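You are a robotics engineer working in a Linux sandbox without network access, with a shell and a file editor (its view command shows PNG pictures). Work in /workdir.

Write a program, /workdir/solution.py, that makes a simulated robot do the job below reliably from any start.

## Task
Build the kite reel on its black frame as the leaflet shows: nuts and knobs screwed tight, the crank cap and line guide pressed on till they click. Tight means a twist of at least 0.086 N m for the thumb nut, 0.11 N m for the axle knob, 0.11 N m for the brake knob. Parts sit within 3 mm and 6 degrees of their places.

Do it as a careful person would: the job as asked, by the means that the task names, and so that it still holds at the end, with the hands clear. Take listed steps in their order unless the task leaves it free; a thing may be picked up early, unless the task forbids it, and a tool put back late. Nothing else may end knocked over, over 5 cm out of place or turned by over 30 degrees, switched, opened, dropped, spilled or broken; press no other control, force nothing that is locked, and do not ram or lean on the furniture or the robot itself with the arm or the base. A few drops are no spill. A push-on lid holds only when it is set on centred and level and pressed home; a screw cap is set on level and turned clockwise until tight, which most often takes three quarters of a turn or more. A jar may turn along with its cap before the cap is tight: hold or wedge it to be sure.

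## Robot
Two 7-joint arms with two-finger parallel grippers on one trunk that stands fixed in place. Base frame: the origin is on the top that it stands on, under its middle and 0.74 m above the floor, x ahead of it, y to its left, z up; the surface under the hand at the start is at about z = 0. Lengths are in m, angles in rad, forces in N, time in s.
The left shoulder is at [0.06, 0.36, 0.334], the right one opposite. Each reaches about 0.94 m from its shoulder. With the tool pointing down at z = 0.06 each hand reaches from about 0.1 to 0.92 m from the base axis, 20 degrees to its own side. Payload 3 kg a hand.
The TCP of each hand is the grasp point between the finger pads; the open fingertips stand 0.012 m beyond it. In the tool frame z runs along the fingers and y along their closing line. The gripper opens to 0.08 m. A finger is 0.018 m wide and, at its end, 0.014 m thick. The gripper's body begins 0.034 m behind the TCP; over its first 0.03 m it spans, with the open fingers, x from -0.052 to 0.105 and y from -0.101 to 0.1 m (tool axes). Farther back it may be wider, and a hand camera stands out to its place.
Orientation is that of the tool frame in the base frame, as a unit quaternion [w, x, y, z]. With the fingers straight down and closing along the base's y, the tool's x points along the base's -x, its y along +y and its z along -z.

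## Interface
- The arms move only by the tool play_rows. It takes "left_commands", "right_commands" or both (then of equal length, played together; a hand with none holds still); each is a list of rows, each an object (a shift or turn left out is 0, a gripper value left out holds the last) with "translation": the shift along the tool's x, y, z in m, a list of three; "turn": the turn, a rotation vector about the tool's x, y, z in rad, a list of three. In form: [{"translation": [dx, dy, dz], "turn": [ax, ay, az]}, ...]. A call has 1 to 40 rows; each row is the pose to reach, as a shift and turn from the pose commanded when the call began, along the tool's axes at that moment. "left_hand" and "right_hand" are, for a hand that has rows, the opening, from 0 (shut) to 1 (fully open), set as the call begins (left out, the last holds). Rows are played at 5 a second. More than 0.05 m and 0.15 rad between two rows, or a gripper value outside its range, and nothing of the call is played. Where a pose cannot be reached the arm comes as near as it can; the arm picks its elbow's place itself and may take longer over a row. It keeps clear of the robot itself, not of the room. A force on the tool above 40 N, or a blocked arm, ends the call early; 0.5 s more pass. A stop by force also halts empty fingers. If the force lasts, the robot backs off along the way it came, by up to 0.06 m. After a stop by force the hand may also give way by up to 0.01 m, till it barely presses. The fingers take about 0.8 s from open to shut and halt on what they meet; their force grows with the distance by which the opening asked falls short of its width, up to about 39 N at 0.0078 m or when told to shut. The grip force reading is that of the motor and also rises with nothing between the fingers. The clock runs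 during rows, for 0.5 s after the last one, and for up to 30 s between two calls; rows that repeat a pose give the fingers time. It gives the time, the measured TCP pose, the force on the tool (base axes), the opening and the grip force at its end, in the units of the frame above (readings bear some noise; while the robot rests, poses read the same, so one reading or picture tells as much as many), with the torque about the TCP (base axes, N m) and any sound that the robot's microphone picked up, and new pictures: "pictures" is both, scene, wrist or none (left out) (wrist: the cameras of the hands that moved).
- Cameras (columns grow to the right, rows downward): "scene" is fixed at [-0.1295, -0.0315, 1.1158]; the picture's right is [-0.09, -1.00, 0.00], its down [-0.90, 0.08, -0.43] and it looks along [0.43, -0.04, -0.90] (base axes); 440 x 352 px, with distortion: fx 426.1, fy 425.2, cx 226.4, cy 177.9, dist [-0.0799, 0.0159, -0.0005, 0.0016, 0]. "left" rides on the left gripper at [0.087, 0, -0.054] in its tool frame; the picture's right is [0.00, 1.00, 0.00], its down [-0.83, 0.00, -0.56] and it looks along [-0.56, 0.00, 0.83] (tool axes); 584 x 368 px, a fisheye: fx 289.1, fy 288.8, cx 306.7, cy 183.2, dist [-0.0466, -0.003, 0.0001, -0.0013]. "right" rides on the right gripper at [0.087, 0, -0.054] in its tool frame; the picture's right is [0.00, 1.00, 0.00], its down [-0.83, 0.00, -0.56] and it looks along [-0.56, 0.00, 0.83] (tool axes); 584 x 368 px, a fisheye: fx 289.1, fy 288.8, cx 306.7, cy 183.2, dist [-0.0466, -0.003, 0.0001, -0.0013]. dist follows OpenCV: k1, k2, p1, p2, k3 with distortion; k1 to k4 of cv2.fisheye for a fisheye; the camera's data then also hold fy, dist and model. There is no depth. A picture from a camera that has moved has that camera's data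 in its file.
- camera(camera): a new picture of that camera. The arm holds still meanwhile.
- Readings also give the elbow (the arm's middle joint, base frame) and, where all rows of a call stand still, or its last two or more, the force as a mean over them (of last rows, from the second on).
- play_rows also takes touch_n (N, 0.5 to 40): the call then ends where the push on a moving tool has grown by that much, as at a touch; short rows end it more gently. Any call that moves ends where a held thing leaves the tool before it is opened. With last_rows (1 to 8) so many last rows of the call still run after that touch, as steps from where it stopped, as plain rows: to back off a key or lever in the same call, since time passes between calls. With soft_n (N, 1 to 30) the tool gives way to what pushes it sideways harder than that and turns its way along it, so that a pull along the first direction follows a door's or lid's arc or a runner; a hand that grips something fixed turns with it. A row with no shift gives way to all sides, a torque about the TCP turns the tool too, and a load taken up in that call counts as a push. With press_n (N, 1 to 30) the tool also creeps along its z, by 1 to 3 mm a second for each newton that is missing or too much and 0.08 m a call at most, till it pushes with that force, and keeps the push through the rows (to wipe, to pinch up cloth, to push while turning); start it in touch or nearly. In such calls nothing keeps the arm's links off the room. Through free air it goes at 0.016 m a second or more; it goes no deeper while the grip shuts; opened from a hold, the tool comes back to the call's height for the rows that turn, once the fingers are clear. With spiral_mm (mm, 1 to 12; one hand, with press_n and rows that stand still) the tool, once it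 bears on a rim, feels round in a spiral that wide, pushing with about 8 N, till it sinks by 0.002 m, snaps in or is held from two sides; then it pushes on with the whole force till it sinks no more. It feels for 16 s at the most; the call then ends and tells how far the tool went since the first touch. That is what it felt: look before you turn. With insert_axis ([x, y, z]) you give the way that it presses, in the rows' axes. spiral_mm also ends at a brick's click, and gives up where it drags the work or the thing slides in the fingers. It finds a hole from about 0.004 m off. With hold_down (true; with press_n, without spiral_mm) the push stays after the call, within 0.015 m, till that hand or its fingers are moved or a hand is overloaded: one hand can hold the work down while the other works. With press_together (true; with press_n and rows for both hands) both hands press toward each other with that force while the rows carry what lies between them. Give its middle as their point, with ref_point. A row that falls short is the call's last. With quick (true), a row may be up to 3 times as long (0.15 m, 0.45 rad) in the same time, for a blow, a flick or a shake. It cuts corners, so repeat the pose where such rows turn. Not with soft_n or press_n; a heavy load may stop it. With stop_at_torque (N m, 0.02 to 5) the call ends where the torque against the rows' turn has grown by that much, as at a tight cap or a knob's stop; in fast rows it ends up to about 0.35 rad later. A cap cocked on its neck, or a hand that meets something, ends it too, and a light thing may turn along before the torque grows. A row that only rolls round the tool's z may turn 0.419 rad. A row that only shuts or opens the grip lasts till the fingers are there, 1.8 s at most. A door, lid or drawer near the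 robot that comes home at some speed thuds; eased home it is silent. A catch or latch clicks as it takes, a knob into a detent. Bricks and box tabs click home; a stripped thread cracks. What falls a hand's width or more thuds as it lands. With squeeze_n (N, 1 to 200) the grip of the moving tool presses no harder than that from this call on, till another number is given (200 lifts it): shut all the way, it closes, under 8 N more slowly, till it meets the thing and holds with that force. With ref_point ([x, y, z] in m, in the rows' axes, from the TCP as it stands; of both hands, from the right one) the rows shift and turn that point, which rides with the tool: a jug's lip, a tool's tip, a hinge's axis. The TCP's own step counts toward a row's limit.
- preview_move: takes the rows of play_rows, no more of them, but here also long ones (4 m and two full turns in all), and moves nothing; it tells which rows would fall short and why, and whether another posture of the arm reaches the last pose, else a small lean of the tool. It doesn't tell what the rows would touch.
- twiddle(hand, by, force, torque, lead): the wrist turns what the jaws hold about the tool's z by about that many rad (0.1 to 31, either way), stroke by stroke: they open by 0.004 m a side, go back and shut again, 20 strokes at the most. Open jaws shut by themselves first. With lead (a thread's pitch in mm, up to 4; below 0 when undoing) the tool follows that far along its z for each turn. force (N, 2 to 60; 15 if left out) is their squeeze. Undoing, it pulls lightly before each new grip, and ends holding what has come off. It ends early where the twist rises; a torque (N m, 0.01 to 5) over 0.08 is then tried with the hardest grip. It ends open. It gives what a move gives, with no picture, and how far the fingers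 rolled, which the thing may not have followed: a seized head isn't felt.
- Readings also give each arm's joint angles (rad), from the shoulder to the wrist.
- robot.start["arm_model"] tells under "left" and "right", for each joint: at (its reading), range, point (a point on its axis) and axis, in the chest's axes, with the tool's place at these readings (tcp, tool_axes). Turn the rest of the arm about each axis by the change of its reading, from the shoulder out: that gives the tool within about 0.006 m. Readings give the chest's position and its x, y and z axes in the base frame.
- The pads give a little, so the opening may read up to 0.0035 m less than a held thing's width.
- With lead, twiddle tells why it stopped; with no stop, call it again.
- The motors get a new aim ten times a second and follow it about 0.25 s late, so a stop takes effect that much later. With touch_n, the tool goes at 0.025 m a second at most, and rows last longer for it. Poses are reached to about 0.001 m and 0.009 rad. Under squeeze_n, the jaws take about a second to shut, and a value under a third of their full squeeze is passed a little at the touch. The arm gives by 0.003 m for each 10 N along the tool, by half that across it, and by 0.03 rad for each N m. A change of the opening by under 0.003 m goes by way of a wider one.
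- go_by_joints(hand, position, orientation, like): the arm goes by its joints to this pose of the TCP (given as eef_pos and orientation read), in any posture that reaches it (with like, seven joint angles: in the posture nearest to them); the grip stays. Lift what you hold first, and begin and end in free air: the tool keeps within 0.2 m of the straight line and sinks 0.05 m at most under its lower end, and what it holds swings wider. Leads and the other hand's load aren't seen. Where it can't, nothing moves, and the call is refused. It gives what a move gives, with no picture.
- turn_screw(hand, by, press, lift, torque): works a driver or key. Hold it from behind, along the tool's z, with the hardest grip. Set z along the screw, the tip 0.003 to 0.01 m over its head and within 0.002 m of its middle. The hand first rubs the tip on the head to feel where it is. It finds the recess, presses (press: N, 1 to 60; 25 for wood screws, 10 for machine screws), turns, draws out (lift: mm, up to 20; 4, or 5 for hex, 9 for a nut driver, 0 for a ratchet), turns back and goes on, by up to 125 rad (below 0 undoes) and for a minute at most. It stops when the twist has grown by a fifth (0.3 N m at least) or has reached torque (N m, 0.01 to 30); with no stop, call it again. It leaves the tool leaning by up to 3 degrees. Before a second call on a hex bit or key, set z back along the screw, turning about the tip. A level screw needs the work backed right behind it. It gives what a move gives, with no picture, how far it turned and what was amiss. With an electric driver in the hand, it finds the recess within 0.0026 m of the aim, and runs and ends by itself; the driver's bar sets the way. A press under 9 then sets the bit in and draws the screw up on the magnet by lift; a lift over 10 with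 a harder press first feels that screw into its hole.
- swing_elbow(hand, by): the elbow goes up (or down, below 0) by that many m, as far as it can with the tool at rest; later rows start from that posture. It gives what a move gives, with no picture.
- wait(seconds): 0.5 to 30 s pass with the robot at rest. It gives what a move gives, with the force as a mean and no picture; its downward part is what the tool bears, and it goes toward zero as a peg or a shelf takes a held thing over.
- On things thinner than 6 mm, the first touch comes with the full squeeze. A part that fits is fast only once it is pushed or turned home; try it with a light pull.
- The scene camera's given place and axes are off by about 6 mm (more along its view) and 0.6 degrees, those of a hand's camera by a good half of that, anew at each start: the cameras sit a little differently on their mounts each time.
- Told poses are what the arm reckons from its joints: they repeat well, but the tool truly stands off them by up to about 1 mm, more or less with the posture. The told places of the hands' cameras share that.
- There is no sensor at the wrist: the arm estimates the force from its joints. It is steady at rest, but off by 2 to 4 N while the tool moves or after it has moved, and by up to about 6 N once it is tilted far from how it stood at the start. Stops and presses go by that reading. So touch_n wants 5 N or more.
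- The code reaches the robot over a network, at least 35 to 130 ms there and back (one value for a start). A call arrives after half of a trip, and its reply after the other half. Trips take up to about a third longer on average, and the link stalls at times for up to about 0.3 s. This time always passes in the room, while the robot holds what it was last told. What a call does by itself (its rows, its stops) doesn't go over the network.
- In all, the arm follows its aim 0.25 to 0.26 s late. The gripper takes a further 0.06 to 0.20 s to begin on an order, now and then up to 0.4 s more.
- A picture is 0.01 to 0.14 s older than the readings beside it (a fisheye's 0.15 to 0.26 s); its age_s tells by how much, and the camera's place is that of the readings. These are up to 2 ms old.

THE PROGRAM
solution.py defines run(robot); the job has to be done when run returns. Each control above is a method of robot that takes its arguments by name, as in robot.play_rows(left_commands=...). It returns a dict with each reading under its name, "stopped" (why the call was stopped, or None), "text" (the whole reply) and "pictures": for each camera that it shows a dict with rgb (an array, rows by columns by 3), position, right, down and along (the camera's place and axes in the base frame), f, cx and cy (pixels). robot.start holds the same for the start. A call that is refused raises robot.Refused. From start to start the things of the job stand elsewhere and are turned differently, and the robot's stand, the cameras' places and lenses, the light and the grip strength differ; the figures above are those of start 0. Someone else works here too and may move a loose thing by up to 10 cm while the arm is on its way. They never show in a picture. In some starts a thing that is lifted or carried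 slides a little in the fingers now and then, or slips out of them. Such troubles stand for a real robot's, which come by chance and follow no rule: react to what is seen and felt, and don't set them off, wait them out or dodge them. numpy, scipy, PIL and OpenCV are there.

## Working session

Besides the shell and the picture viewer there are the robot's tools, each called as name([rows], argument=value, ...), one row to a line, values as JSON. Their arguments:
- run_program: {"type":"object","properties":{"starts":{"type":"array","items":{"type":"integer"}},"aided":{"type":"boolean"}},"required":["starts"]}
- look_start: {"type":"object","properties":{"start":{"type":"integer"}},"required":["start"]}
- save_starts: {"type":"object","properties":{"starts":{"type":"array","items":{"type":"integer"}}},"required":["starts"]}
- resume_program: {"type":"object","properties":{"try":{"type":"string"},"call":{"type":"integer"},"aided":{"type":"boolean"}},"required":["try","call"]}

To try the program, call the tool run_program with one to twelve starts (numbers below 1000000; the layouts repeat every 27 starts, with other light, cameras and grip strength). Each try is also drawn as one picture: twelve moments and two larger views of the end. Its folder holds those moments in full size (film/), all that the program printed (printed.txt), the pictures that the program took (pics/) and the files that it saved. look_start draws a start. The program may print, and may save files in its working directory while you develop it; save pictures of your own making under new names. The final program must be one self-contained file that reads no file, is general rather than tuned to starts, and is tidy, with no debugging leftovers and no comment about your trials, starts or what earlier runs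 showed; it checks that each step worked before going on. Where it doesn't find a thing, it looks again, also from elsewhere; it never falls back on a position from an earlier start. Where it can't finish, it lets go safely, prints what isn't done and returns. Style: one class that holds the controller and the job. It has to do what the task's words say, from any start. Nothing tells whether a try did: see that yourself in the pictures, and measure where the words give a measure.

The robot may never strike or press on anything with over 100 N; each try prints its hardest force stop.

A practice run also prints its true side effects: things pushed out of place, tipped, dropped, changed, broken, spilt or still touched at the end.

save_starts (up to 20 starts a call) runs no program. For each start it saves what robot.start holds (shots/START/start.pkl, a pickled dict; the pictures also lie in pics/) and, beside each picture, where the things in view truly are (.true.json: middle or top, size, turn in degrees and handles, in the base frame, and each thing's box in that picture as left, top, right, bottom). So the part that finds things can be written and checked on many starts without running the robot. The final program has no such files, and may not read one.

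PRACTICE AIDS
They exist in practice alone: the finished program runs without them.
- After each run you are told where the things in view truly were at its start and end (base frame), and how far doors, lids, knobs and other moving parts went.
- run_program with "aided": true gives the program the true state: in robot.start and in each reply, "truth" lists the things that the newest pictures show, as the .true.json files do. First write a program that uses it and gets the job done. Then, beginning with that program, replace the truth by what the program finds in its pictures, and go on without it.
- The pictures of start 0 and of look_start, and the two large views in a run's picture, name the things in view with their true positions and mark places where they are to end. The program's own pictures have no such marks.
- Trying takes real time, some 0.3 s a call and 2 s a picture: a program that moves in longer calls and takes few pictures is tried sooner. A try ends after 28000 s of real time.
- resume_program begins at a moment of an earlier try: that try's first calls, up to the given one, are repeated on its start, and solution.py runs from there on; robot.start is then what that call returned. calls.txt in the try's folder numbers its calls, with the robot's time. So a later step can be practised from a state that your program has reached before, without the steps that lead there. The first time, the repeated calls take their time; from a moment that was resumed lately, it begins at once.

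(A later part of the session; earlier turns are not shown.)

```bash
cd /workdir; ls; wc -l src/* dev/* tools/*
```

```text
dev
pics
runs
shots
solution.py
src
start0
tools
view
    19 src/a_head.py
    33 src/b_shapes.py
    56 src/c_job.py
    28 src/c_robot.py
   147 src/d_geom.py
    73 src/e_kin.py
    20 src/k_class.py
   203 src/m_motion.py
   157 src/v_vision.py
   188 src/w_find.py
   110 src/x_plan.py
   338 src/x_skills.py
   171 src/z_job.py
    62 dev/collect.py
     1 dev/conf.py
   234 dev/exp1.py
    12 dev/exp2.py
    89 dev/full.py
   550 dev/layouts.pkl
    15 dev/probe.py
    23 dev/proxy.py
    10 dev/survey.py
    24 dev/truth0.pkl
   622 dev/truths.pkl
    10 tools/_a.py
    36 tools/base.py
    10 tools/build.py
    22 tools/caltest.py
    32 tools/cam.py
    27 tools/colstat.py
    48 tools/dims.py
     7 tools/ed.py
    20 tools/fdims.py
     9 tools/gj.py
    10 tools/jseq.py
    47 tools/kin.py
    15 tools/lay.py
     8 tools/mkviews.py
    14 tools/mont.py
    32 tools/off.py
    39 tools/pdims.py
    19 tools/pic.py
    41 tools/plantest.py
     9 tools/seq.py
    22 tools/side.py
    10 tools/slides.py
     7 tools/sv.py
    23 tools/truth.py
    14 tools/tz.py
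    22 tools/vt.py
  3738 total
```

```bash
cd /workdir; cat src/a_head.py src/b_shapes.py src/c_robot.py src/c_job.py src/d_geom.py src/e_kin.py src/k_class.py
```

```text
"""Builds the kite reel on its frame with two arms, guided by the two hand cameras.

The hands survey the table, calibrate their cameras on the frame and then fit the parts in the
leaflet's order. Every part is found again just before it is gripped, measured in the fingers,
and checked by touch and by sight once it is in place. Lengths are in m and angles in rad.
"""
from itertools import islice, permutations, product
from types import SimpleNamespace

import cv2
import numpy as np
from scipy import ndimage
from scipy.spatial import cKDTree
from scipy.spatial.transform import Rotation

SIDE = {"left": 1.0, "right": -1.0}
OTHER = {"left": "right", "right": "left"}
UP = np.array([0.0, 0.0, 1.0])

# Shapes are lists of upright solids (x, y, a, b, bottom, top), given in mm: a box with half
# sides a and b, or a cylinder of radius a where b is 0. A negative a marks an opening or a
# ring on a top face.
STUD_RADIUS, CRANK_RADIUS = 0.0402, 0.0575
STUD_ANGLES = np.radians([60.0, 180.0, 300.0])
STUDS = [(1000 * STUD_RADIUS * np.cos(a), 1000 * STUD_RADIUS * np.sin(a)) for a in STUD_ANGLES]
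SHAPES = {name: np.array(solids) / 1000 for name, solids in {
    "jig": [(0, -47.2, 31.7, 171.8, 0, 6.1), (0, 110.8, 11.8, 2.8, 6.1, 18.3)]
    + [(x, y, 3.5, 0, 6.1, 6.9) for x in (-24, 24) for y in (-210.1, 116.1)]
    + [(x, y, 4.4, 15, 6.1, 18.3) for x in (-20.1, 20.1) for y in (-75, 80.1)],
    "bar": [(0, -47, 14, 153, 6, 20), (0, -148, 12, 52, 6, 31)],
    "axle": [(0, 0, 4, 0, 20, 78.4), (0, 0, 3, 0, 78.4, 88.9)],
    "brake post": [(0, -86.1, 8, 0, 20, 65.2), (0, -86.1, 3, 0, 65.2, 76.3)],
    "socket": [(0, 92.1, 9.5, 7.7, 20, 31.3), (0, 92.1, -6.2, -4.2, 31.4, 31.4)],
    "stand": [(0, 0, 19, 19, 0, 18)],
    "leaflet": [(2 + z * 0.45, 0, 4, 212, 0, z + 8) for z in range(0, 270, 10)],
    "unseen": [(650, 100, 290, 600, 0, 270)],
    "spacer": [(0, 0, 10.9, 0, 0.5, 9.7), (0, 0, -4.4, 0, 9.8, 9.8)],
    "bearing": [(0, 0, 10.9, 0, 0, 6.5)] + [(0, 0, -r, 0, 7.7, 7.7) for r in (8.5, 6.7, 4.2)],
    "studded flange": [(0, 0, 69.7, 0, 0, 4.2), (0, 0, 16.9, 0, 4.2, 21.9), (0, 0, -11.4, 0, 22, 22)]
    + [(x, y, 2.5, 0, 4.2, 43.2) for x, y in STUDS],
    "spool": [(0, 0, 58.1, 0, 1.4, 26.2), (0, 0, -43.8, 0, 26.3, 26.3)],
    "crank flange": [(0, 0, 69.7, 0, 0, 3.9), (0, 0, 16.8, 0, 3.9, 15.7), (0, 0, -11.3, 0, 15.8, 15.8),
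                     (1000 * CRANK_RADIUS, 0, 3.4, 0, 3.9, 46.2)]
    + [(x, y, -3, 0, 4, 4) for x, y in STUDS],
    "thumb nut": [(0, 0, 9.6, 0, 0.8, 10.8), (0, 0, 9, 0, 10.8, 15.9)],
    "axle knob": [(0, 0, 15, 0, 0.6, 12.3), (0, 0, 14.5, 0, 12.3, 19.2)],
    "crank grip": [(0, 0, 9.9, 0, 0.8, 33.6), (0, 0, -4.4, 0, 33.7, 33.7)],
    "crank cap": [(0, 0, 7.8, 0, 0.5, 11.1)],
    "brake knob": [(0, 0, 20, 0, 1.2, 2.6), (0, 0, 12, 0, 2.6, 12.4), (0, 0, 11.5, 0, 12.4, 21.1)],
    "line guide": [(0, 0, 5.5, 4, 1.1, 10.6), (0, 0, 10.5, 5.4, 10.6, 39.1)],
}.items()}


# The arm: offsets from joint to joint, and balls (x, y, z, radius) that cover each link.
SHOULDER = np.array([0.06, 0.36, 0.334])
LINKS = np.array([[0, 0, 0], [0, 0, 0], [0, 0, 0.316], [0.0825, 0, 0], [-0.0825, 0, 0.384],
                  [0, 0, 0], [-0.088, 0, 0]])
TOOL_LENGTH = 0.207
LINK_BALLS = {link: np.array(balls) / 1000 for link, balls in {
    1: [(0, 55, 0, 65), (0, -55, 0, 65), (0, 0, 90, 62), (0, 0, 160, 60), (0, 0, 230, 60)],
    3: [(0, 55, 0, 58), (0, -55, 0, 58)],
    4: [(0, 0, -310, 60), (0, 0, -250, 60), (0, 30, -200, 55), (0, 75, -150, 35),
        (0, 80, -100, 35), (0, 80, -50, 40), (0, 65, 0, 55)],
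    5: [(0, 0, 0, 50)],
    6: [(0, 0, -250, 48), (0, 0, -200, 48), (0, 0, -140, 48), (0, 60, -125, 30), (0, -60, -125, 30),
        (0, -70, -65, 36), (0, -35, -67, 38), (-12, 0, -67, 42), (0, 35, -67, 38), (0, 70, -65, 36),
        (87, 0, -56, 21), (55, 0, -75, 12), (0, 30, -10, 24), (0, -30, -10, 24)],
}.items()}
RADII = np.concatenate([balls[:, 3] for balls in LINK_BALLS.values()])
UPPER_ARM, FOREARM, WRIST, GRIPPER, FINGERS = 0, 5, 14, 20, 27
TRUNK = np.array(
    [(x, side * (360 + y), z, radius) for side in (1, -1) for x, y, z, radius in (
        (60, 0, 30, 75), (60, 0, 90, 70), (60, 0, 150, 62), (60, 0, 210, 62), (60, 0, 270, 65),
        (-20, 35, 20, 65), (-20, -35, 20, 65), (-20, 0, 70, 65))]
    + [(0, 0, 30, 55), (0, 0, 80, 55), (40, 0, 110, 35)]
    + [(-20 - z / 20, 0, z, 30) for z in range(150, 1000, 50)]) / 1000
PARKED = np.array([-1.1, -0.3, 0.0, 2.2, 0.0, 1.24, -0.3])
JOINT_MARGINS = np.array([0.04, 0.04, 0.04, 0.09, 0.04, 0.04])
FINGERTIP, FULL_OPENING, ARM_MARGIN = 0.012, 0.08, 0.045
CAMERA_PITCH, LENS_CIRCLE, EDGE_TRUST = -0.5982, 1.0, 1.0

INSPECTION_HEIGHT, TRAVEL_HEIGHT, SURVEY_HEIGHT = 0.135, 0.17, 0.33
STATIONS = ((0.3, 0.65), (0.42, 0.45), (0.38, 0.2), (0.28, 0.05), (0.3, -0.2))
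SURVEY = ((0.36, 0.58, 0), (0.33, 0.08, 0), (0.24, 0.14, np.pi), (0.36, 0.1, np.pi), (0.46, 0.36, np.pi),
          (0.33, 0.64, np.pi))

# Colours are (log red/green, log blue/green), counted from the table's wood.
WOOD_TONE = np.array([0.3, -0.47, 4.8], np.float32)
WOOD, GREY, RED, YELLOW, ORANGE, TEAL, BLUE, GREEN, BROWN = range(9)
PALETTE = np.array([(0, 0), (-0.22, 0.38), (0.8, 0.31), (-0.04, -0.8), (0.44, -0.43), (-0.9, 0.3),
                    (-0.75, 0.9), (-0.7, -0.38)], np.float32)
COLOURS = {"spacer": GREY, "studded flange": BLUE, "bearing": GREY, "spool": GREY, "crank flange": RED,
           "thumb nut": YELLOW, "axle knob": GREY, "crank grip": GREY, "crank cap": GREEN,
           "brake knob": ORANGE, "line guide": TEAL}
BLACK_KINDS = ("axle knob", "crank grip")
CELL = 0.004
TABLE_GRID = np.stack(np.meshgrid(np.arange(-0.1, 0.9, CELL), np.arange(-1, 1, CELL), 0.0,
                                  indexing="ij"), -1)[:, :, 0]
FRAME_KINDS = ("jig", "bar", "axle", "brake post", "socket")
SYMMETRY = {"studded flange": 2 * np.pi / 3, "crank flange": 2 * np.pi, "line guide": np.pi}
RADIUS = {kind: solids[:, 2].max() for kind, solids in SHAPES.items()}
HEIGHT = {kind: solids[:, 5].max() for kind, solids in SHAPES.items()}

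# A grip is the part's width there and the fingertips' height over its foot.
GRIPS = {"spacer": (0.022, 0.002), "studded flange": (0.034, 0.013), "bearing": (0.022, 0.003),
         "spool": (0.015, 0.015), "crank flange": (0.034, 0.006), "thumb nut": (0.019, 0.006),
         "axle knob": (0.03, 0.007), "crank grip": (0.02, 0.018), "crank cap": (0.016, 0.003),
         "brake knob": (0.026, 0.007), "line guide": (0.022, 0.013)}
SPOOL_WALL = 0.0502
LARGE = ("studded flange", "spool", "crank flange")
YAWS = np.arange(-12, 12) * np.pi / 12
LEANS = (0.0, -0.2, 0.2, -0.35, 0.35, 0.42, -0.5, -0.6, -0.7, -0.8, -0.9, -1.0)

# A post is its place beside the axle, whether it turns with the reel, and its shape.
POSTS = {"axle": ((0.0, 0.0), False, SHAPES["axle"]),
         "brake post": ((0.0, -0.0861), False, moved(SHAPES["brake post"], y=0.0861)),
         "socket": ((0.0, 0.0921), False, moved(SHAPES["socket"], y=-0.0921)),
         "studs": ((0.0, 0.0), True, np.vstack([SHAPES["axle"], moved(SHAPES["studded flange"][3:], z=0.03)])),
         "pin": ((CRANK_RADIUS, 0.0), True, np.array([[0, 0, 0.0034, 0, 0.064, 0.106]])),
         **{f"stud {k + 1}": (np.array(stud) / 1000, True, np.array([[0, 0, 0.0025, 0, 0.064, 0.0732]]))
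            for k, stud in enumerate(STUDS)}}

# The leaflet's steps: the part, its post, and the height of its foot when it is let go and when home.
STEPS = [SimpleNamespace(kind=kind, post=post, let_go=let_go, seat=seat) for kind, post, let_go, seat in (
    ("spacer", "axle", 0.045, 0.02), ("studded flange", "axle", 0.032, 0.03),
    ("bearing", "axle", 0.049, 0.046), ("spool", "studs", 0.034, 0.034),
    ("crank flange", "studs", 0.06, 0.06), ("bearing", "axle", 0.073, 0.07),
    ("thumb nut", "stud 1", 0.069, 0.064), ("thumb nut", "stud 2", 0.069, 0.064),
    ("thumb nut", "stud 3", 0.069, 0.064), ("axle knob", "axle", 0.0845, 0.078),
    ("crank grip", "pin", 0.064, 0.064), ("crank cap", "pin", 0.1005, 0.099),
    ("brake knob", "brake post", 0.0725, 0.066), ("line guide", "socket", 0.025, 0.022))]

# A screw has a pitch, a twist to reach, the squeeze that can give it, and the angle of one stroke.
SCREWS = {"thumb nut": (0.0008, 0.086, 18.0, 1.5), "axle knob": (0.001, 0.11, 14.0, 3.6),
          "brake knob": (0.001, 0.11, 17.0, 3.6)}
THREAD_TURN = 12 * np.pi

def rot(axis, angle):
    """Rotation matrices about the x (0), y (1) or z (2) axis."""
    angle = np.asarray(angle, float)
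    i, j = (axis + 1) % 3, (axis + 2) % 3
    matrix = np.zeros(angle.shape + (3, 3))
    matrix[..., axis, axis] = 1
    matrix[..., i, i] = matrix[..., j, j] = np.cos(angle)
    matrix[..., j, i], matrix[..., i, j] = np.sin(angle), -np.sin(angle)
    return matrix


def wrap(angle, period=2 * np.pi):
    return (angle + period / 2) % period - period / 2


def heading(yaw):
    return np.array([np.cos(yaw), np.sin(yaw), 0.0])


def tool_axes(yaw, lean=0.0):
    """The tool pointing down with its camera looking along yaw; lean swings the tips that way."""
    return rot(2, yaw) @ rot(1, -lean) @ np.diag([-1.0, 1.0, -1.0])


def tool_yaw(axes):
    return np.arctan2(-axes[0, 1], axes[1, 1])


def make_pose(position, yaw=0.0):
    """A pose is (x, y, z, yaw, tilt about x, tilt about y)."""
    return np.r_[position, yaw, 0.0, 0.0]


def pose_axes(pose):
    return rot(0, pose[..., 4]) @ rot(1, pose[..., 5]) @ rot(2, pose[..., 3])


def pose_grid(pose, shift, step, turn=0.0, turn_step=1.0):
    """Poses on a grid round this one, which is the middle entry."""
    shifts = np.arange(-round(shift / step), round(shift / step) + 1) * step
    turns = np.arange(-round(turn / turn_step), round(turn / turn_step) + 1) * turn_step
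    grid = np.meshgrid(shifts, shifts, 0.0, turns, 0.0, 0.0, indexing="ij")
    return pose + np.stack(grid, -1).reshape(-1, 6)


def grown(solids, margin):
    solids = solids[solids[:, 2] > 0]
    return solids + margin * np.c_[np.zeros((len(solids), 2)), np.ones(len(solids)),
                                   solids[:, 3] > 0, -np.ones(len(solids)), np.ones(len(solids))]


def moved(solids, x=0.0, y=0.0, z=0.0):
    return solids + [x, y, 0, 0, z, z]


def hand_solids(opening):
    """The gripper as boxes in the tool's frame: fingertips, finger roots, body, fitting, camera."""
    gap = opening / 2
    fingers = [(0, side * (gap + middle), width, thickness, back, front) for side in (-1, 1)
               for middle, width, thickness, back, front in
               ((0.007, 0.009, 0.007, -0.012, 0.012), (0.014, 0.0105, 0.012, -0.034, -0.012))]
    return np.array(fingers + [(0, 0, 0.024, 0.1, -0.1, -0.034), (0, 0, 0.033, 0.103, -0.1, -0.05),
                               (-0.04, 0, 0.012, 0.018, -0.085, -0.046),
                               (0.087, 0, 0.018, 0.014, -0.075, -0.036)])


def hand_depth(axes):
    """How far below the TCP the gripper's lowest corner lies."""
    x, _, a, _, _, front = hand_solids(0.0).T
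    return (a * abs(axes[2, 0]) - x * axes[2, 0] - front * axes[2, 2]).max()


def edges_of(solids, eye):
    """Points and tangents along the rings, and along the solids' outlines as seen from the eye."""
    points, tangents = [], []

    def line(start, end):
        start, end = np.array(start), np.array(end)
        count = int(np.clip(np.linalg.norm(end - start) / 0.00151, 2, 30))
        points.append(start + (np.arange(count)[:, None] + 0.5) / count * (end - start))
        tangents.append(np.tile((end - start) / np.linalg.norm(end - start), (count, 1)))

    def arc(x, y, z, radius, first, last):
        count = 2 + int(np.clip(radius / 0.0012, 2, 20) * (last - first))
        angles = first + (np.arange(count) + 0.5) / count * (last - first)
        points.append(np.c_[x + radius * np.cos(angles), y + radius * np.sin(angles), 0 * angles + z])
        tangents.append(np.c_[-np.sin(angles), np.cos(angles), 0 * angles])

    for x, y, a, b, bottom, top in solids:
        if b:
            corners = [(x - a, y - b), (x + a, y - b), (x + a, y + b), (x - a, y + b)]
            facing = [eye[0] < x - a, eye[1] < y - b, eye[0] > x + a, eye[1] > y + b]
            for k, corner in enumerate(corners):
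                z = bottom if facing[k] else top
                line((*corners[k - 1], z), (*corner, z))
                if a > 0 and facing[k] != facing[(k + 1) % 4]:
                    line((*corner, bottom), (*corner, top))
        elif a < 0:
            arc(x, y, top, -a, 0.0, 2 * np.pi)
        else:
            towards = np.arctan2(eye[1] - y, eye[0] - x)
            half = np.arccos(min(1.0, a / (np.hypot(eye[0] - x, eye[1] - y) + 1e-9)))
            arc(x, y, bottom, a, towards - half, towards + half)
            arc(x, y, top, a, towards + half, towards - half + 2 * np.pi)
            for angle in (towards - half, towards + half):
                flank = x + a * np.cos(angle), y + a * np.sin(angle)
                line((*flank, bottom), (*flank, top))
    return np.vstack(points), np.vstack(tangents)


def hidden(points, eye, solids):
    """Which points have one of the solids between them and the eye."""
    x, y, a, b, bottom, top = grown(solids, -0.0002).T
    start = points[..., None, :] - np.c_[x, y, (bottom + top) / 2]
    way = (eye - points)[..., None, :] + 1e-12
    half = np.c_[a, np.where(b > 0, b, a), (top - bottom) / 2]
    first, second = (-half - start) / way, (half - start) / way
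    enter, leave = np.minimum(first, second).max(-1), np.maximum(first, second).min(-1)
    length = (way[..., :2] ** 2).sum(-1)
    nearest = -(start[..., :2] * way[..., :2]).sum(-1) / length
    miss = ((start[..., :2] + nearest[..., None] * way[..., :2]) ** 2).sum(-1)
    chord = np.sqrt(np.maximum(a * a - miss, 0) / length)
    enter = np.where(b > 0, enter, np.maximum(enter, nearest - chord))
    leave = np.where(b > 0, leave, np.minimum(leave, nearest + chord))
    return (np.maximum(enter, 0) < np.minimum(leave, 1)).any(-1)



def name_colours(image):
    """Each pixel's colour, as an index into PALETTE, and its lightness beside the table's wood."""
    logs = np.log(image + 6)
    tones = np.dstack([logs[..., 0] - logs[..., 1], logs[..., 2] - logs[..., 1], logs[..., 1]])
    woody = (np.abs(tones - WOOD_TONE) < [0.2, 0.25, 1.0]).all(-1)
    tones -= np.median(tones[woody], axis=0) if woody.sum() > 500 else WOOD_TONE
    colours = (tones[..., :2] @ PALETTE.T - (PALETTE ** 2).sum(1) / 2).argmax(-1)
    colours[(colours == WOOD) & (tones[..., 1] > 0.08) & (tones[..., 2] < -0.4)] = BROWN
    return colours, tones[..., 2]


def thing(kind, pose, state, **more):
    return SimpleNamespace(kind=kind, pose=pose, state=state, **more)


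def distance(first, second):
    """The distance between two places or poses as seen from above."""
    return np.linalg.norm(first[:2] - second[:2])


def top_points(solids, step=0.004):
    """Points that cover the top faces of the solids."""
    points = []
    for x, y, a, b, _, top in solids[solids[:, 2] > 0]:
        across, along = np.meshgrid(*(np.linspace(-1, 1, int(2 * half / step) + 3)
                                      for half in (a, b or a)))
        shrink = 1.0 if b else np.maximum(1.0, np.hypot(across, along))
        points.append(np.c_[(x + a * across / shrink).ravel(),
                            (y + (b or a) * along / shrink).ravel(), np.full(across.size, top)])
    return np.vstack(points)


def joint_frames(hand, joints):
    """The place and axes of each joint's frame; the last one is the tool's."""
    joints = np.asarray(joints, float)
    place = np.broadcast_to(SHOULDER * [1, SIDE[hand], 1], joints.shape[:-1] + (3,))
    axes, frames = np.eye(3), []
    for k in range(7):
        place = place + axes @ LINKS[k]
        axes = axes @ (rot(1, joints[..., k]) if k % 2 else rot(2, -SIDE[hand] * joints[..., k]))
        frames.append((place, axes))
    return frames[:6] + [(place + TOOL_LENGTH * axes[..., 2], axes)]


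def arm_balls(hand, joints):
    frames = joint_frames(hand, joints)
    return np.concatenate([frames[k][0][..., None, :] + balls[:, :3] @ frames[k][1].swapaxes(-1, -2)
                           for k, balls in LINK_BALLS.items()], -2)


def ball_gap(centres, radii, other_centres, other_radii):
    distances = np.linalg.norm(centres[..., :, None, :] - other_centres[..., None, :, :], axis=-1)
    return (distances - radii[:, None] - other_radii).min((-1, -2))


def rest_posture(hand, work):
    """The arm's rest while the other works there; close by, the shoulder turns its narrow side to it."""
    ahead, across = work[0] - SHOULDER[0], SHOULDER[1] - SIDE[hand] * work[1]
    if np.hypot(ahead, across) > 0.3:
        return PARKED
    facing = np.arctan2(across, ahead)
    swing = wrap(facing + 1.1, np.pi) - 1.1
    return np.array([swing, -0.15 * np.cos(facing - swing), -1.4 - swing, 1.9, 0.0, 1.24, -0.3])


def postures(hand, position, axes, rolls):
    """Closed-form inverse kinematics: four postures for each angle of the last joint."""
    sense = -SIDE[hand]
    rolls = np.repeat(rolls, 4)
    wrist_way, shoulder_way = np.resize([1, 1, -1, -1], len(rolls)), np.resize([1, -1], len(rolls))
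    flange = axes @ rot(2, -sense * rolls)
    wrist = position - TOOL_LENGTH * axes[:, 2] - flange @ LINKS[6]
    reach = SHOULDER * [1, SIDE[hand], 1] - wrist
    upper, fore = LINKS[2] + LINKS[3], LINKS[4]
    lengths = np.linalg.norm(upper), np.linalg.norm(fore)
    with np.errstate(invalid="ignore"):
        elbow = (np.arccos(((reach ** 2).sum(1) - upper @ upper - fore @ fore) / 2 / np.prod(lengths))
                 + np.arctan2(upper[0], upper[2]) - np.arctan2(fore[0], fore[2]))
        from_elbow = -rot(1, -elbow) @ upper - fore
        from_flange = np.einsum("nij,ni->nj", flange, reach)
        bend = (wrist_way * np.arccos(from_elbow[:, 2] / np.hypot(*from_flange[:, ::2].T))
                - np.arctan2(from_flange[:, 0], from_flange[:, 2]))
    bend = wrap(bend - 1.3) + 1.3
    from_wrist = np.einsum("nij,nj->ni", rot(1, bend), from_flange)
    twist = wrap(np.arctan2(from_elbow[:, 1], from_elbow[:, 0])
                 - np.arctan2(from_wrist[:, 1], from_wrist[:, 0]))
    arm = flange @ rot(1, -bend) @ rot(2, -twist) @ rot(1, -elbow)
    return np.c_[sense * np.arctan2(shoulder_way * arm[:, 1, 2], shoulder_way * arm[:, 0, 2]),
                 shoulder_way * np.arccos(np.clip(arm[:, 2, 2], -1, 1)),
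                 sense * np.arctan2(shoulder_way * arm[:, 2, 1], -shoulder_way * arm[:, 2, 0]),
                 elbow, sense * twist, bend, rolls]


CAMERA_AXES = rot(1, CAMERA_PITCH) @ rot(2, np.pi / 2)
TOPS = {kind: top_points(solids, 0.008 if kind == "leaflet" else 0.004)
        for kind, solids in SHAPES.items()}


class ReelBuilder:
    """The robot's controller and the job of building the reel."""

    def __init__(self, robot):
        self.robot, self.reading = robot, robot.start
        self.limits = np.array(robot.start["arm_model"]["left"]["range"])
        self.aim = {hand: (self.tcp(hand), self.tool(hand)) for hand in SIDE}
        self.mount = {hand: np.zeros(6) for hand in SIDE}
        self.held, self.resting = {hand: None for hand in SIDE}, set()
        self.fixtures, self.parts = [thing("unseen", np.zeros(6), "fixed")], []
        self.edge_distance = self.frame = self.reel_yaw = None
        self.tried = []
```

```bash
cd /workdir; cat src/m_motion.py src/v_vision.py
```

```text
    # ---------------------------------------------------------------- readings and plain moves

    def call(self, control, **arguments):
        self.reading = getattr(self.robot, control)(**arguments)
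        return self.reading

    def tcp(self, hand):
        return np.array(self.reading[hand + "_eef_pos"])

    def tool(self, hand):
        return Rotation.from_quat(np.roll(self.reading[hand + "_orientation"], -1)).as_matrix()

    def joints(self, hand):
        return np.array(self.reading[hand + "_joint angles"])

    def width(self, hand):
        return self.reading[hand + "_grip_width"]

    def took_aim(self, hand, position=None, axes=None):
        """Notes the commanded pose, from which rows count; after a stop it is the measured one."""
        if position is None or np.linalg.norm(position - self.tcp(hand)) > 0.015:
            position, axes = self.tcp(hand), self.tool(hand)
        self.aim[hand] = position, axes

    def move(self, hand, position, axes=None, step=0.04, rest=0, **options):
        """Moves the tool along a straight line; tells whether it went the whole way."""
        start, frame = self.aim[hand]
        axes = frame if axes is None else axes
        shift, turn = (position - start) @ frame, Rotation.from_matrix(frame.T @ axes).as_rotvec()
        count = min(40 - rest, 1 + int(max(np.linalg.norm(shift) / step, np.linalg.norm(turn) / 0.1)))
        rows = [{"translation": (shift * share).tolist(), "turn": (turn * share).tolist()}
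                for share in np.minimum(np.arange(1, count + rest + 1) / count, 1)]
        reply = self.call("play_rows", **{hand + "_commands": rows}, **options)
        short = "out of reach" in reply["text"]
        self.took_aim(hand, None if reply["stopped"] or short or "press_n" in options else position, axes)
        return not (reply["stopped"] or short and np.linalg.norm(position - self.tcp(hand)) > 0.003)

    def shift(self, hand, by, **options):
        return self.move(hand, self.aim[hand][0] + by, **options)

    def set_opening(self, hand, opening):
        share = float(np.clip(opening / FULL_OPENING, 0, 1))
        self.shift(hand, np.zeros(3), rest=2, **{hand + "_hand": share})

    def settle(self, hand, position, axes):
        """Nudges the tool until the measured pose is this one; joint friction leaves it short."""
        for _ in range(7):
            miss = position - self.tcp(hand)
            turn = Rotation.from_matrix(axes @ self.tool(hand).T).as_rotvec()
            if np.abs(miss / [1, 1, 2.5]).max() < 0.00026 and np.abs(turn).max() < 0.007:
                return
            self.move(hand, self.aim[hand][0] + 0.6 * miss,
                      Rotation.from_rotvec(0.5 * turn).as_matrix() @ self.aim[hand][1])

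    # ---------------------------------------------------------------- planning the way

    def obstacles(self, things=None, without=None):
        """Points on top of these things, or of everything that stands on the table."""
        return np.vstack([np.array([[9.0, 9.0, -1.0]])] + [
            item.pose[:3] + TOPS[item.kind] @ pose_axes(item.pose).T
            for item in things or self.fixtures + self.parts if item is not without and item.state != "held"])

    @staticmethod
    def hand_gap(position, axes, opening, points):
        """The least distance between the points and the gripper on its way down to this pose."""
        points = points[(np.abs(points[:, :2] - position[:2]) < 0.17).all(1)]
        if axes[2, 2] > -0.999:
            points = np.vstack([points - depth * UP for depth in (0, 0.01, 0.02, 0.035, 0.05, 0.07, 0.1)])
        local = (points - position) @ axes
        local = local[(np.abs(local[:, :2]) < 0.13).all(1) & (local[:, 2] < 0.04)][:, None]
        x, y, a, b, _, front = hand_solids(opening).T
        outside = np.stack([np.abs(local[..., 0] - x) - a, np.abs(local[..., 1] - y) - b,
                            local[..., 2] - front], -1)
        gaps = np.linalg.norm(np.maximum(outside, 0), axis=-1) + np.minimum(outside.max(-1), 0)
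        return gaps.min(initial=0.025)

    @staticmethod
    def robot_gap(hand, joints, other_joints):
        """The arm's least distance from the trunk, the other arm and itself."""
        balls = arm_balls(hand, joints)[..., :FINGERS, :]
        centres = np.vstack([TRUNK[:, :3], arm_balls(OTHER[hand], other_joints)])
        radii, sizes = RADII[:FINGERS], np.r_[TRUNK[:, 3], RADII + ARM_MARGIN]
        return np.min([
            ball_gap(balls[..., FOREARM:, :], radii[FOREARM:], centres, sizes),
            ball_gap(balls[..., WRIST:, :], radii[WRIST:], balls[..., :FOREARM, :], radii[:FOREARM]),
            ball_gap(balls[..., GRIPPER:, :], radii[GRIPPER:], balls[..., FOREARM:WRIST - 1, :],
                     radii[FOREARM:WRIST - 1])], axis=0)

    def posture(self, hand, position, axes, room, roll_room=0.15):
        """The plainest posture above this pose from which the tool can come straight down to it.

        Returns the joint angles and their cost, or None if no posture is clear all the way.
        """
        rolls = np.arange(*self.limits[6], 0.05)
        joints = np.array([postures(hand, np.r_[position[:2], z], axes, rolls)
                           for z in np.linspace(max(position[2], TRAVEL_HEIGHT), position[2], 4)])
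        margins = np.minimum(joints - self.limits[:, 0], self.limits[:, 1] - joints)
        margins = np.nan_to_num(margins - np.r_[JOINT_MARGINS, roll_room], nan=-1.0)
        either_shoulder = margins.reshape(4, -1, 2, 7).max(2).min(0).repeat(2, 0)
        margins = np.minimum(margins[0], either_shoulder)
        usable = (margins > 0).all(1) & (np.ptp(joints[..., 4], axis=0) < 1.5)
        if not usable.any():
            return None
        costs = (np.abs(joints[0][:, [2, 4]]).sum(1) + 4 * np.maximum(0.2 - margins, 0).sum(1))[usable]
        order = np.argsort(costs)
        order = np.r_[order[:8], order[8::4]]
        joints, costs = joints[:, usable][:, order], costs[order]
        table_gaps = room.query(arm_balls(hand, joints[-1])[:, :GRIPPER])[0] - RADII[:GRIPPER]
        robot_gaps = self.robot_gap(hand, joints, rest_posture(OTHER[hand], position))
        gaps = np.minimum(robot_gaps.min(0), table_gaps.min(1) - 0.01)
        costs = np.where(gaps > 0.003, costs + 30 * np.maximum(0.03 - gaps, 0), np.inf)
        return (joints[0, costs.argmin()], costs.min()) if np.isfinite(costs.min()) else None

    def way_gap(self, hand, start, end, room):
        """The least clearance of the arm and its load on a straight way in joint space."""
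        joints = np.linspace(start, end, 2 + int(np.abs(end - start).max() / 0.07))
        balls = arm_balls(hand, joints)
        gaps = [self.robot_gap(hand, joints, self.joints(OTHER[hand])).min(),
                (room.query(balls)[0] - RADII).min(), (balls[..., 2] - RADII).min() - 0.06]
        if held := self.held[hand]:
            place, axes = joint_frames(hand, joints)[6]
            rims = edges_of(SHAPES[held.part.kind], UP)[0][::12] @ held.axes.T + held.offset
            rims = place[:, None] + rims @ axes.swapaxes(-1, -2)
            gaps += [room.query(rims)[0].min(),
                     ball_gap(rims, np.zeros(rims.shape[1]), TRUNK[:, :3], TRUNK[:, 3]).min()]
        return min(gaps)

    def clear_ways(self, hand, start, goal):
        """Ways between two postures as lists of stops: short, roomy ones first, then narrow ones."""
        room = cKDTree(self.obstacles())
        wanted = min(0.025, *(self.way_gap(hand, end, end, room) - 0.004 for end in (start, goal)))

        def candidates():
            yield np.array([start, goal])
            stations = [found[0] for (x, y), z in product(STATIONS, (0.2, 0.34))
                        if (found := self.posture(hand, np.array([x, y * SIDE[hand], z]),
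                                                  tool_axes(0.0), room))]
            detours = [np.array([start, *stops, goal]) for count in (1, 2)
                       for stops in permutations(stations, count)]
            detours.sort(key=lambda way: np.linalg.norm(np.diff(way[:, :6], axis=0), axis=1).sum())
            yield from detours[:60]

        narrow = []
        for way in candidates():
            way[:, 6] = np.linspace(start[6], goal[6], len(way))
            gap = min(self.way_gap(hand, a, b, room) for a, b in zip(way, way[1:]))
            if gap >= wanted:
                yield way
            elif gap >= wanted - 0.017:
                narrow.append((gap - 0.003 * len(way), way))
        yield from (way for _, way in sorted(narrow, key=lambda entry: -entry[0]))

    def go_to_joints(self, hand, goal, tries=3):
        """Goes to a posture on a checked way, in stages short enough for the arm to keep to it."""
        start = self.joints(hand)
        for way in islice(self.clear_ways(hand, start, goal), tries):
            stages = [np.linspace(a, b, 2 + int(np.abs(b - a)[:6].max() / 1.2))[1:]
                      for a, b in zip(way, way[1:])]
            try:
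                for joints in np.vstack(stages):
                    place, axes = joint_frames(hand, joints)[6]
                    reply = self.call(
                        "go_by_joints", hand=hand, position=place.tolist(), like=joints.tolist(),
                        orientation=np.roll(Rotation.from_matrix(axes).as_quat(), 1).tolist())
                    self.took_aim(hand, None if reply["stopped"] else place, axes)
                    if reply["stopped"]:
                        return False
                return True
            except self.robot.Refused:
                if np.abs(self.joints(hand) - start).max() > 0.05:
                    return self.go_to_joints(hand, goal, tries - 1)
        return False

    def rise(self, hand, height):
        if self.aim[hand][0][2] < height - 0.002:
            self.shift(hand, UP * (height - self.aim[hand][0][2]))

    def park(self, hand, rest=PARKED):
        """Takes the arm to its rest at the side, trying again from higher up if it must."""
        if np.abs(self.joints(hand) - rest).max() < 0.2:
            return
        if rest_posture(hand, self.tcp(OTHER[hand])) is not PARKED and hand in self.resting:
            self.park(OTHER[hand])
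        for height in (TRAVEL_HEIGHT, 0.26, SURVEY_HEIGHT):
            self.rise(hand, height)
            if self.go_to_joints(hand, rest):
                self.resting.add(hand)
                return
        raise RuntimeError(f"the {hand} arm finds no way to its rest")

    def travel(self, hand, position, axes, above=0.0, roll_room=0.15):
        """Takes the tool over the things on the table and down to this pose, or to above it."""
        found = self.posture(hand, position, axes, cKDTree(self.obstacles()), roll_room)
        if not found:
            return False
        rest = rest_posture(OTHER[hand], position)
        if rest is not PARKED or OTHER[hand] not in self.resting:
            self.park(OTHER[hand], rest)
        self.rise(hand, TRAVEL_HEIGHT)
        self.resting.discard(hand)
        return (self.go_to_joints(hand, found[0])
                and (position[2] >= TRAVEL_HEIGHT or self.move(hand, position + above * UP, axes)))

    # ---------------------------------------------------------------- cameras

    def make_view(self, hand, picture):
        """Bundles a hand camera's picture with its lens, its told place and the tool's pose."""
        axes = np.array([picture["right"], picture["down"], picture["along"]], float).T
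        axes = Rotation.from_matrix(axes).as_matrix()
        image = cv2.GaussianBlur(picture["rgb"].astype(np.float32), (0, 0), 0.6)
        colours, lightness = name_colours(image)
        return SimpleNamespace(
            hand=hand, axes=axes, place=np.array(picture["position"], float),
            focus=np.array([picture["f"], picture["fy"]]),
            middle=np.array([picture["cx"], picture["cy"]]), dist=np.array(picture["dist"]),
            image=image, colours=colours, lightness=lightness, tcp=self.tcp(hand),
            tool=axes @ CAMERA_AXES.T, opening=self.width(hand), held=self.held[hand],
            time=self.reading["time"])

    def look(self, hand):
        self.call("wait", seconds=0.5)
        return self.make_view(hand, self.robot.camera(camera=hand)["pictures"][hand])

    def eye(self, view, mount=None):
        """The camera's true place and axes: the told ones, corrected by the calibration."""
        mount = self.mount[view.hand] if mount is None else mount
        return (view.place + view.axes @ mount[:3],
                view.axes @ Rotation.from_rotvec(mount[3:]).as_matrix())

    def project(self, view, points, mount=None):
        place, axes = self.eye(view, mount)
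        local = (points - place) @ axes
        across = np.hypot(local[..., 0], local[..., 1]) + 1e-12
        angle = np.arctan2(across, local[..., 2])
        bent = angle * np.polyval(np.r_[view.dist[::-1], 1.0], np.minimum(angle, 1.4) ** 2)
        return local[..., :2] * (bent / across)[..., None] * view.focus + view.middle

    def on_plane(self, view, pixels, height):
        """Where the rays of these pixels meet the level plane at that height."""
        flat = (np.asarray(pixels, float) - view.middle) / view.focus
        bent = np.linalg.norm(flat, axis=-1) + 1e-12
        angle = bent
        for _ in range(8):
            angle = bent / np.polyval(np.r_[view.dist[::-1], 1.0], angle ** 2)
        place, axes = self.eye(view)
        rays = np.concatenate([flat * (np.sin(angle) / bent)[..., None],
                               np.cos(angle)[..., None]], -1) @ axes.T
        return place + rays * ((height - place[2]) / np.minimum(rays[..., 2], -1e-3))[..., None]

    def in_sight(self, view, points, past_load=True):
        """Which points lie in the picture, hidden neither by the hand nor by what it holds."""
        pixels = self.project(view, points)
        rows, columns = view.image.shape[:2]
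        seen = ((pixels > 3) & (pixels < [columns - 4, rows - 4])).all(-1)
        seen &= np.linalg.norm((pixels - view.middle) / view.focus, axis=-1) < LENS_CIRCLE
        place = self.eye(view)[0]
        gripper = hand_solids(view.opening)[:-1] + [0, 0, 0.001, 0.001, 0, 0.001]
        seen &= ~hidden((points - view.tcp) @ view.tool, (place - view.tcp) @ view.tool, gripper)
        if view.held and past_load:
            origin, axes = view.tcp + view.tool @ view.held.offset, view.tool @ view.held.axes
            seen &= ~hidden((points - origin) @ axes, (place - origin) @ axes,
                            grown(SHAPES[view.held.part.kind], 0.002))
        return seen

    # ---------------------------------------------------------------- fitting shapes to edges

    def outline(self, view, solids, pose, cover=(), past_load=True):
        """The points and tangents of the solids' edges that this view can see."""
        axes = pose_axes(pose)
        place = (self.eye(view)[0] - pose[:3]) @ axes
        points, tangents = edges_of(solids, place)
        seen = ~hidden(points, place, np.vstack([solids, *cover]))
        seen &= self.in_sight(view, pose[:3] + points @ axes.T, past_load)
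        return points[seen], tangents[seen]

    def profiles(self, view, points, tangents, poses, steps):
        """Edge strength across each outline point, at these steps in pixels, for each pose."""
        axes = np.swapaxes(pose_axes(poses), -1, -2)
        world = poses[..., None, :3] + points @ axes
        pixels = self.project(view, world)
        along = self.project(view, world + 1e-4 * tangents @ axes) - pixels
        normals = along[..., ::-1] * [1, -1] / (np.linalg.norm(along, axis=-1)[..., None] + 1e-12)
        spots = (pixels[..., None, :] + normals[..., None, :] * steps[:, None]).astype(np.float32)
        spots = spots.reshape((len(poses), -1, 2) if poses.ndim > 1 else (-1, len(steps), 2))
        colours = cv2.remap(view.image, spots, None, cv2.INTER_CUBIC, None, cv2.BORDER_REPLICATE)
        colours = colours.reshape(pixels.shape[:-1] + (len(steps), 3))
        change = (colours[..., 2:, :] - colours[..., :-2, :]) / (steps[2] - steps[0])
        grey = change.mean(-1)
        strength = np.sqrt(grey ** 2 + 2 * ((change - grey[..., None]) ** 2).sum(-1))
        return pixels, normals, strength / (colours.mean((-1, -2))[..., None] + 40)

    def best_pose(self, view, solids, poses, cover=(), past_load=True):
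        """Of several poses, the one whose outline lies best on the picture's edges."""
        middle = poses[len(poses) // 2]
        points, tangents = self.outline(view, solids, middle, cover, past_load)
        if len(points) < 8:
            return middle, 0.0
        thin = slice(None, None, 1 + len(points) // 250)
        strength = self.profiles(view, points[thin], tangents[thin], poses,
                                 np.array([-1.0, 0.0, 1.0]))[2][..., 0]
        scores = (strength / (strength + 0.06)).mean(-1)
        return poses[scores.argmax()], scores.max()

    def match(self, view, solids, pose, reach, cover=(), past_load=True):
        """Pairs each outline point with the strongest edge within reach pixels of it."""
        points, tangents = self.outline(view, solids, pose, cover, past_load)
        if len(points) < 4:
            return None
        steps = np.arange(-reach - 1, reach + 1.01, 0.5)
        pixels, normals, strength = self.profiles(view, points, tangents, pose, steps)
        before, here, after = strength[:, :-2], strength[:, 1:-1], strength[:, 2:]
        steps = steps[2:-2]
        peaks = here * (here >= before) * (here > after)
        rows = np.arange(len(points))
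        best = rows, (peaks * np.exp(-0.5 * (steps / reach) ** 2)).argmax(1)
        curve = np.minimum(before[best] - 2 * here[best] + after[best], -1e-9)
        shift = steps[best[1]] + 0.25 * np.clip((before[best] - after[best]) / curve, -1, 1)
        return SimpleNamespace(view=view, points=points, normals=normals,
                               pixels=pixels + normals * shift[:, None],
                               weights=peaks[best] ** 2 / (peaks[best] ** 2 + 0.04 ** 2))

    def solve(self, matches, pose, prior, spread, scale, mount_spread=(0.0,) * 6):
        """Robust least squares for a pose, and for the camera's mount where that is left free.

        Returns the pose, the mount and the share of the outline that lies on an edge.
        """
        hand = matches[0].view.hand
        state, prior = np.r_[pose, self.mount[hand]], np.r_[prior, np.zeros(6)]
        spread = np.r_[spread, mount_spread]
        free = np.flatnonzero(spread)
        strengths = np.concatenate([m.weights for m in matches])

        def misses(x):
            axes = pose_axes(x[:6])
            return np.concatenate([
                ((self.project(m.view, x[:3] + m.points @ axes.T,
                               x[6:] if m.view.hand == hand else None) - m.pixels)
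                 * m.normals).sum(1) for m in matches])

        miss = misses(state)
        slopes = np.array([(misses(state + 1e-5 * np.eye(12)[k]) - miss) / 1e-5 for k in free]).T
        for softness in (3.0, 1.5, 1.0, 1.0):
            weights = EDGE_TRUST * strengths / (1 + (miss / (scale * softness)) ** 2) ** 2
            stiffness = slopes.T @ (slopes * weights[:, None]) + np.diag(spread[free] ** -2.0)
            pull = slopes.T @ (weights * miss) + (state - prior)[free] / spread[free] ** 2
            state[free] -= np.linalg.solve(stiffness, pull)
            miss = misses(state)
        return state[:6], state[6:], float(np.mean(strengths * (np.abs(miss) < 0.9)))

    def fit(self, views, solids, pose, spread, cover=(), reach=3.0, past_load=True):
        """Refines the pose of the solids on the edges in these views; also gives the fit's worth."""
        prior, worth = pose.copy(), 0.0
        for reach, scale in ((reach, reach / 2), (2.0, 0.9), (1.5, 0.6)):
            matches = [m for view in views
                       if (m := self.match(view, solids, pose, reach, cover, past_load))]
            if not matches:
                return prior, 0.0
            pose, _, worth = self.solve(matches, pose, prior, spread, scale)
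        return pose, worth
```

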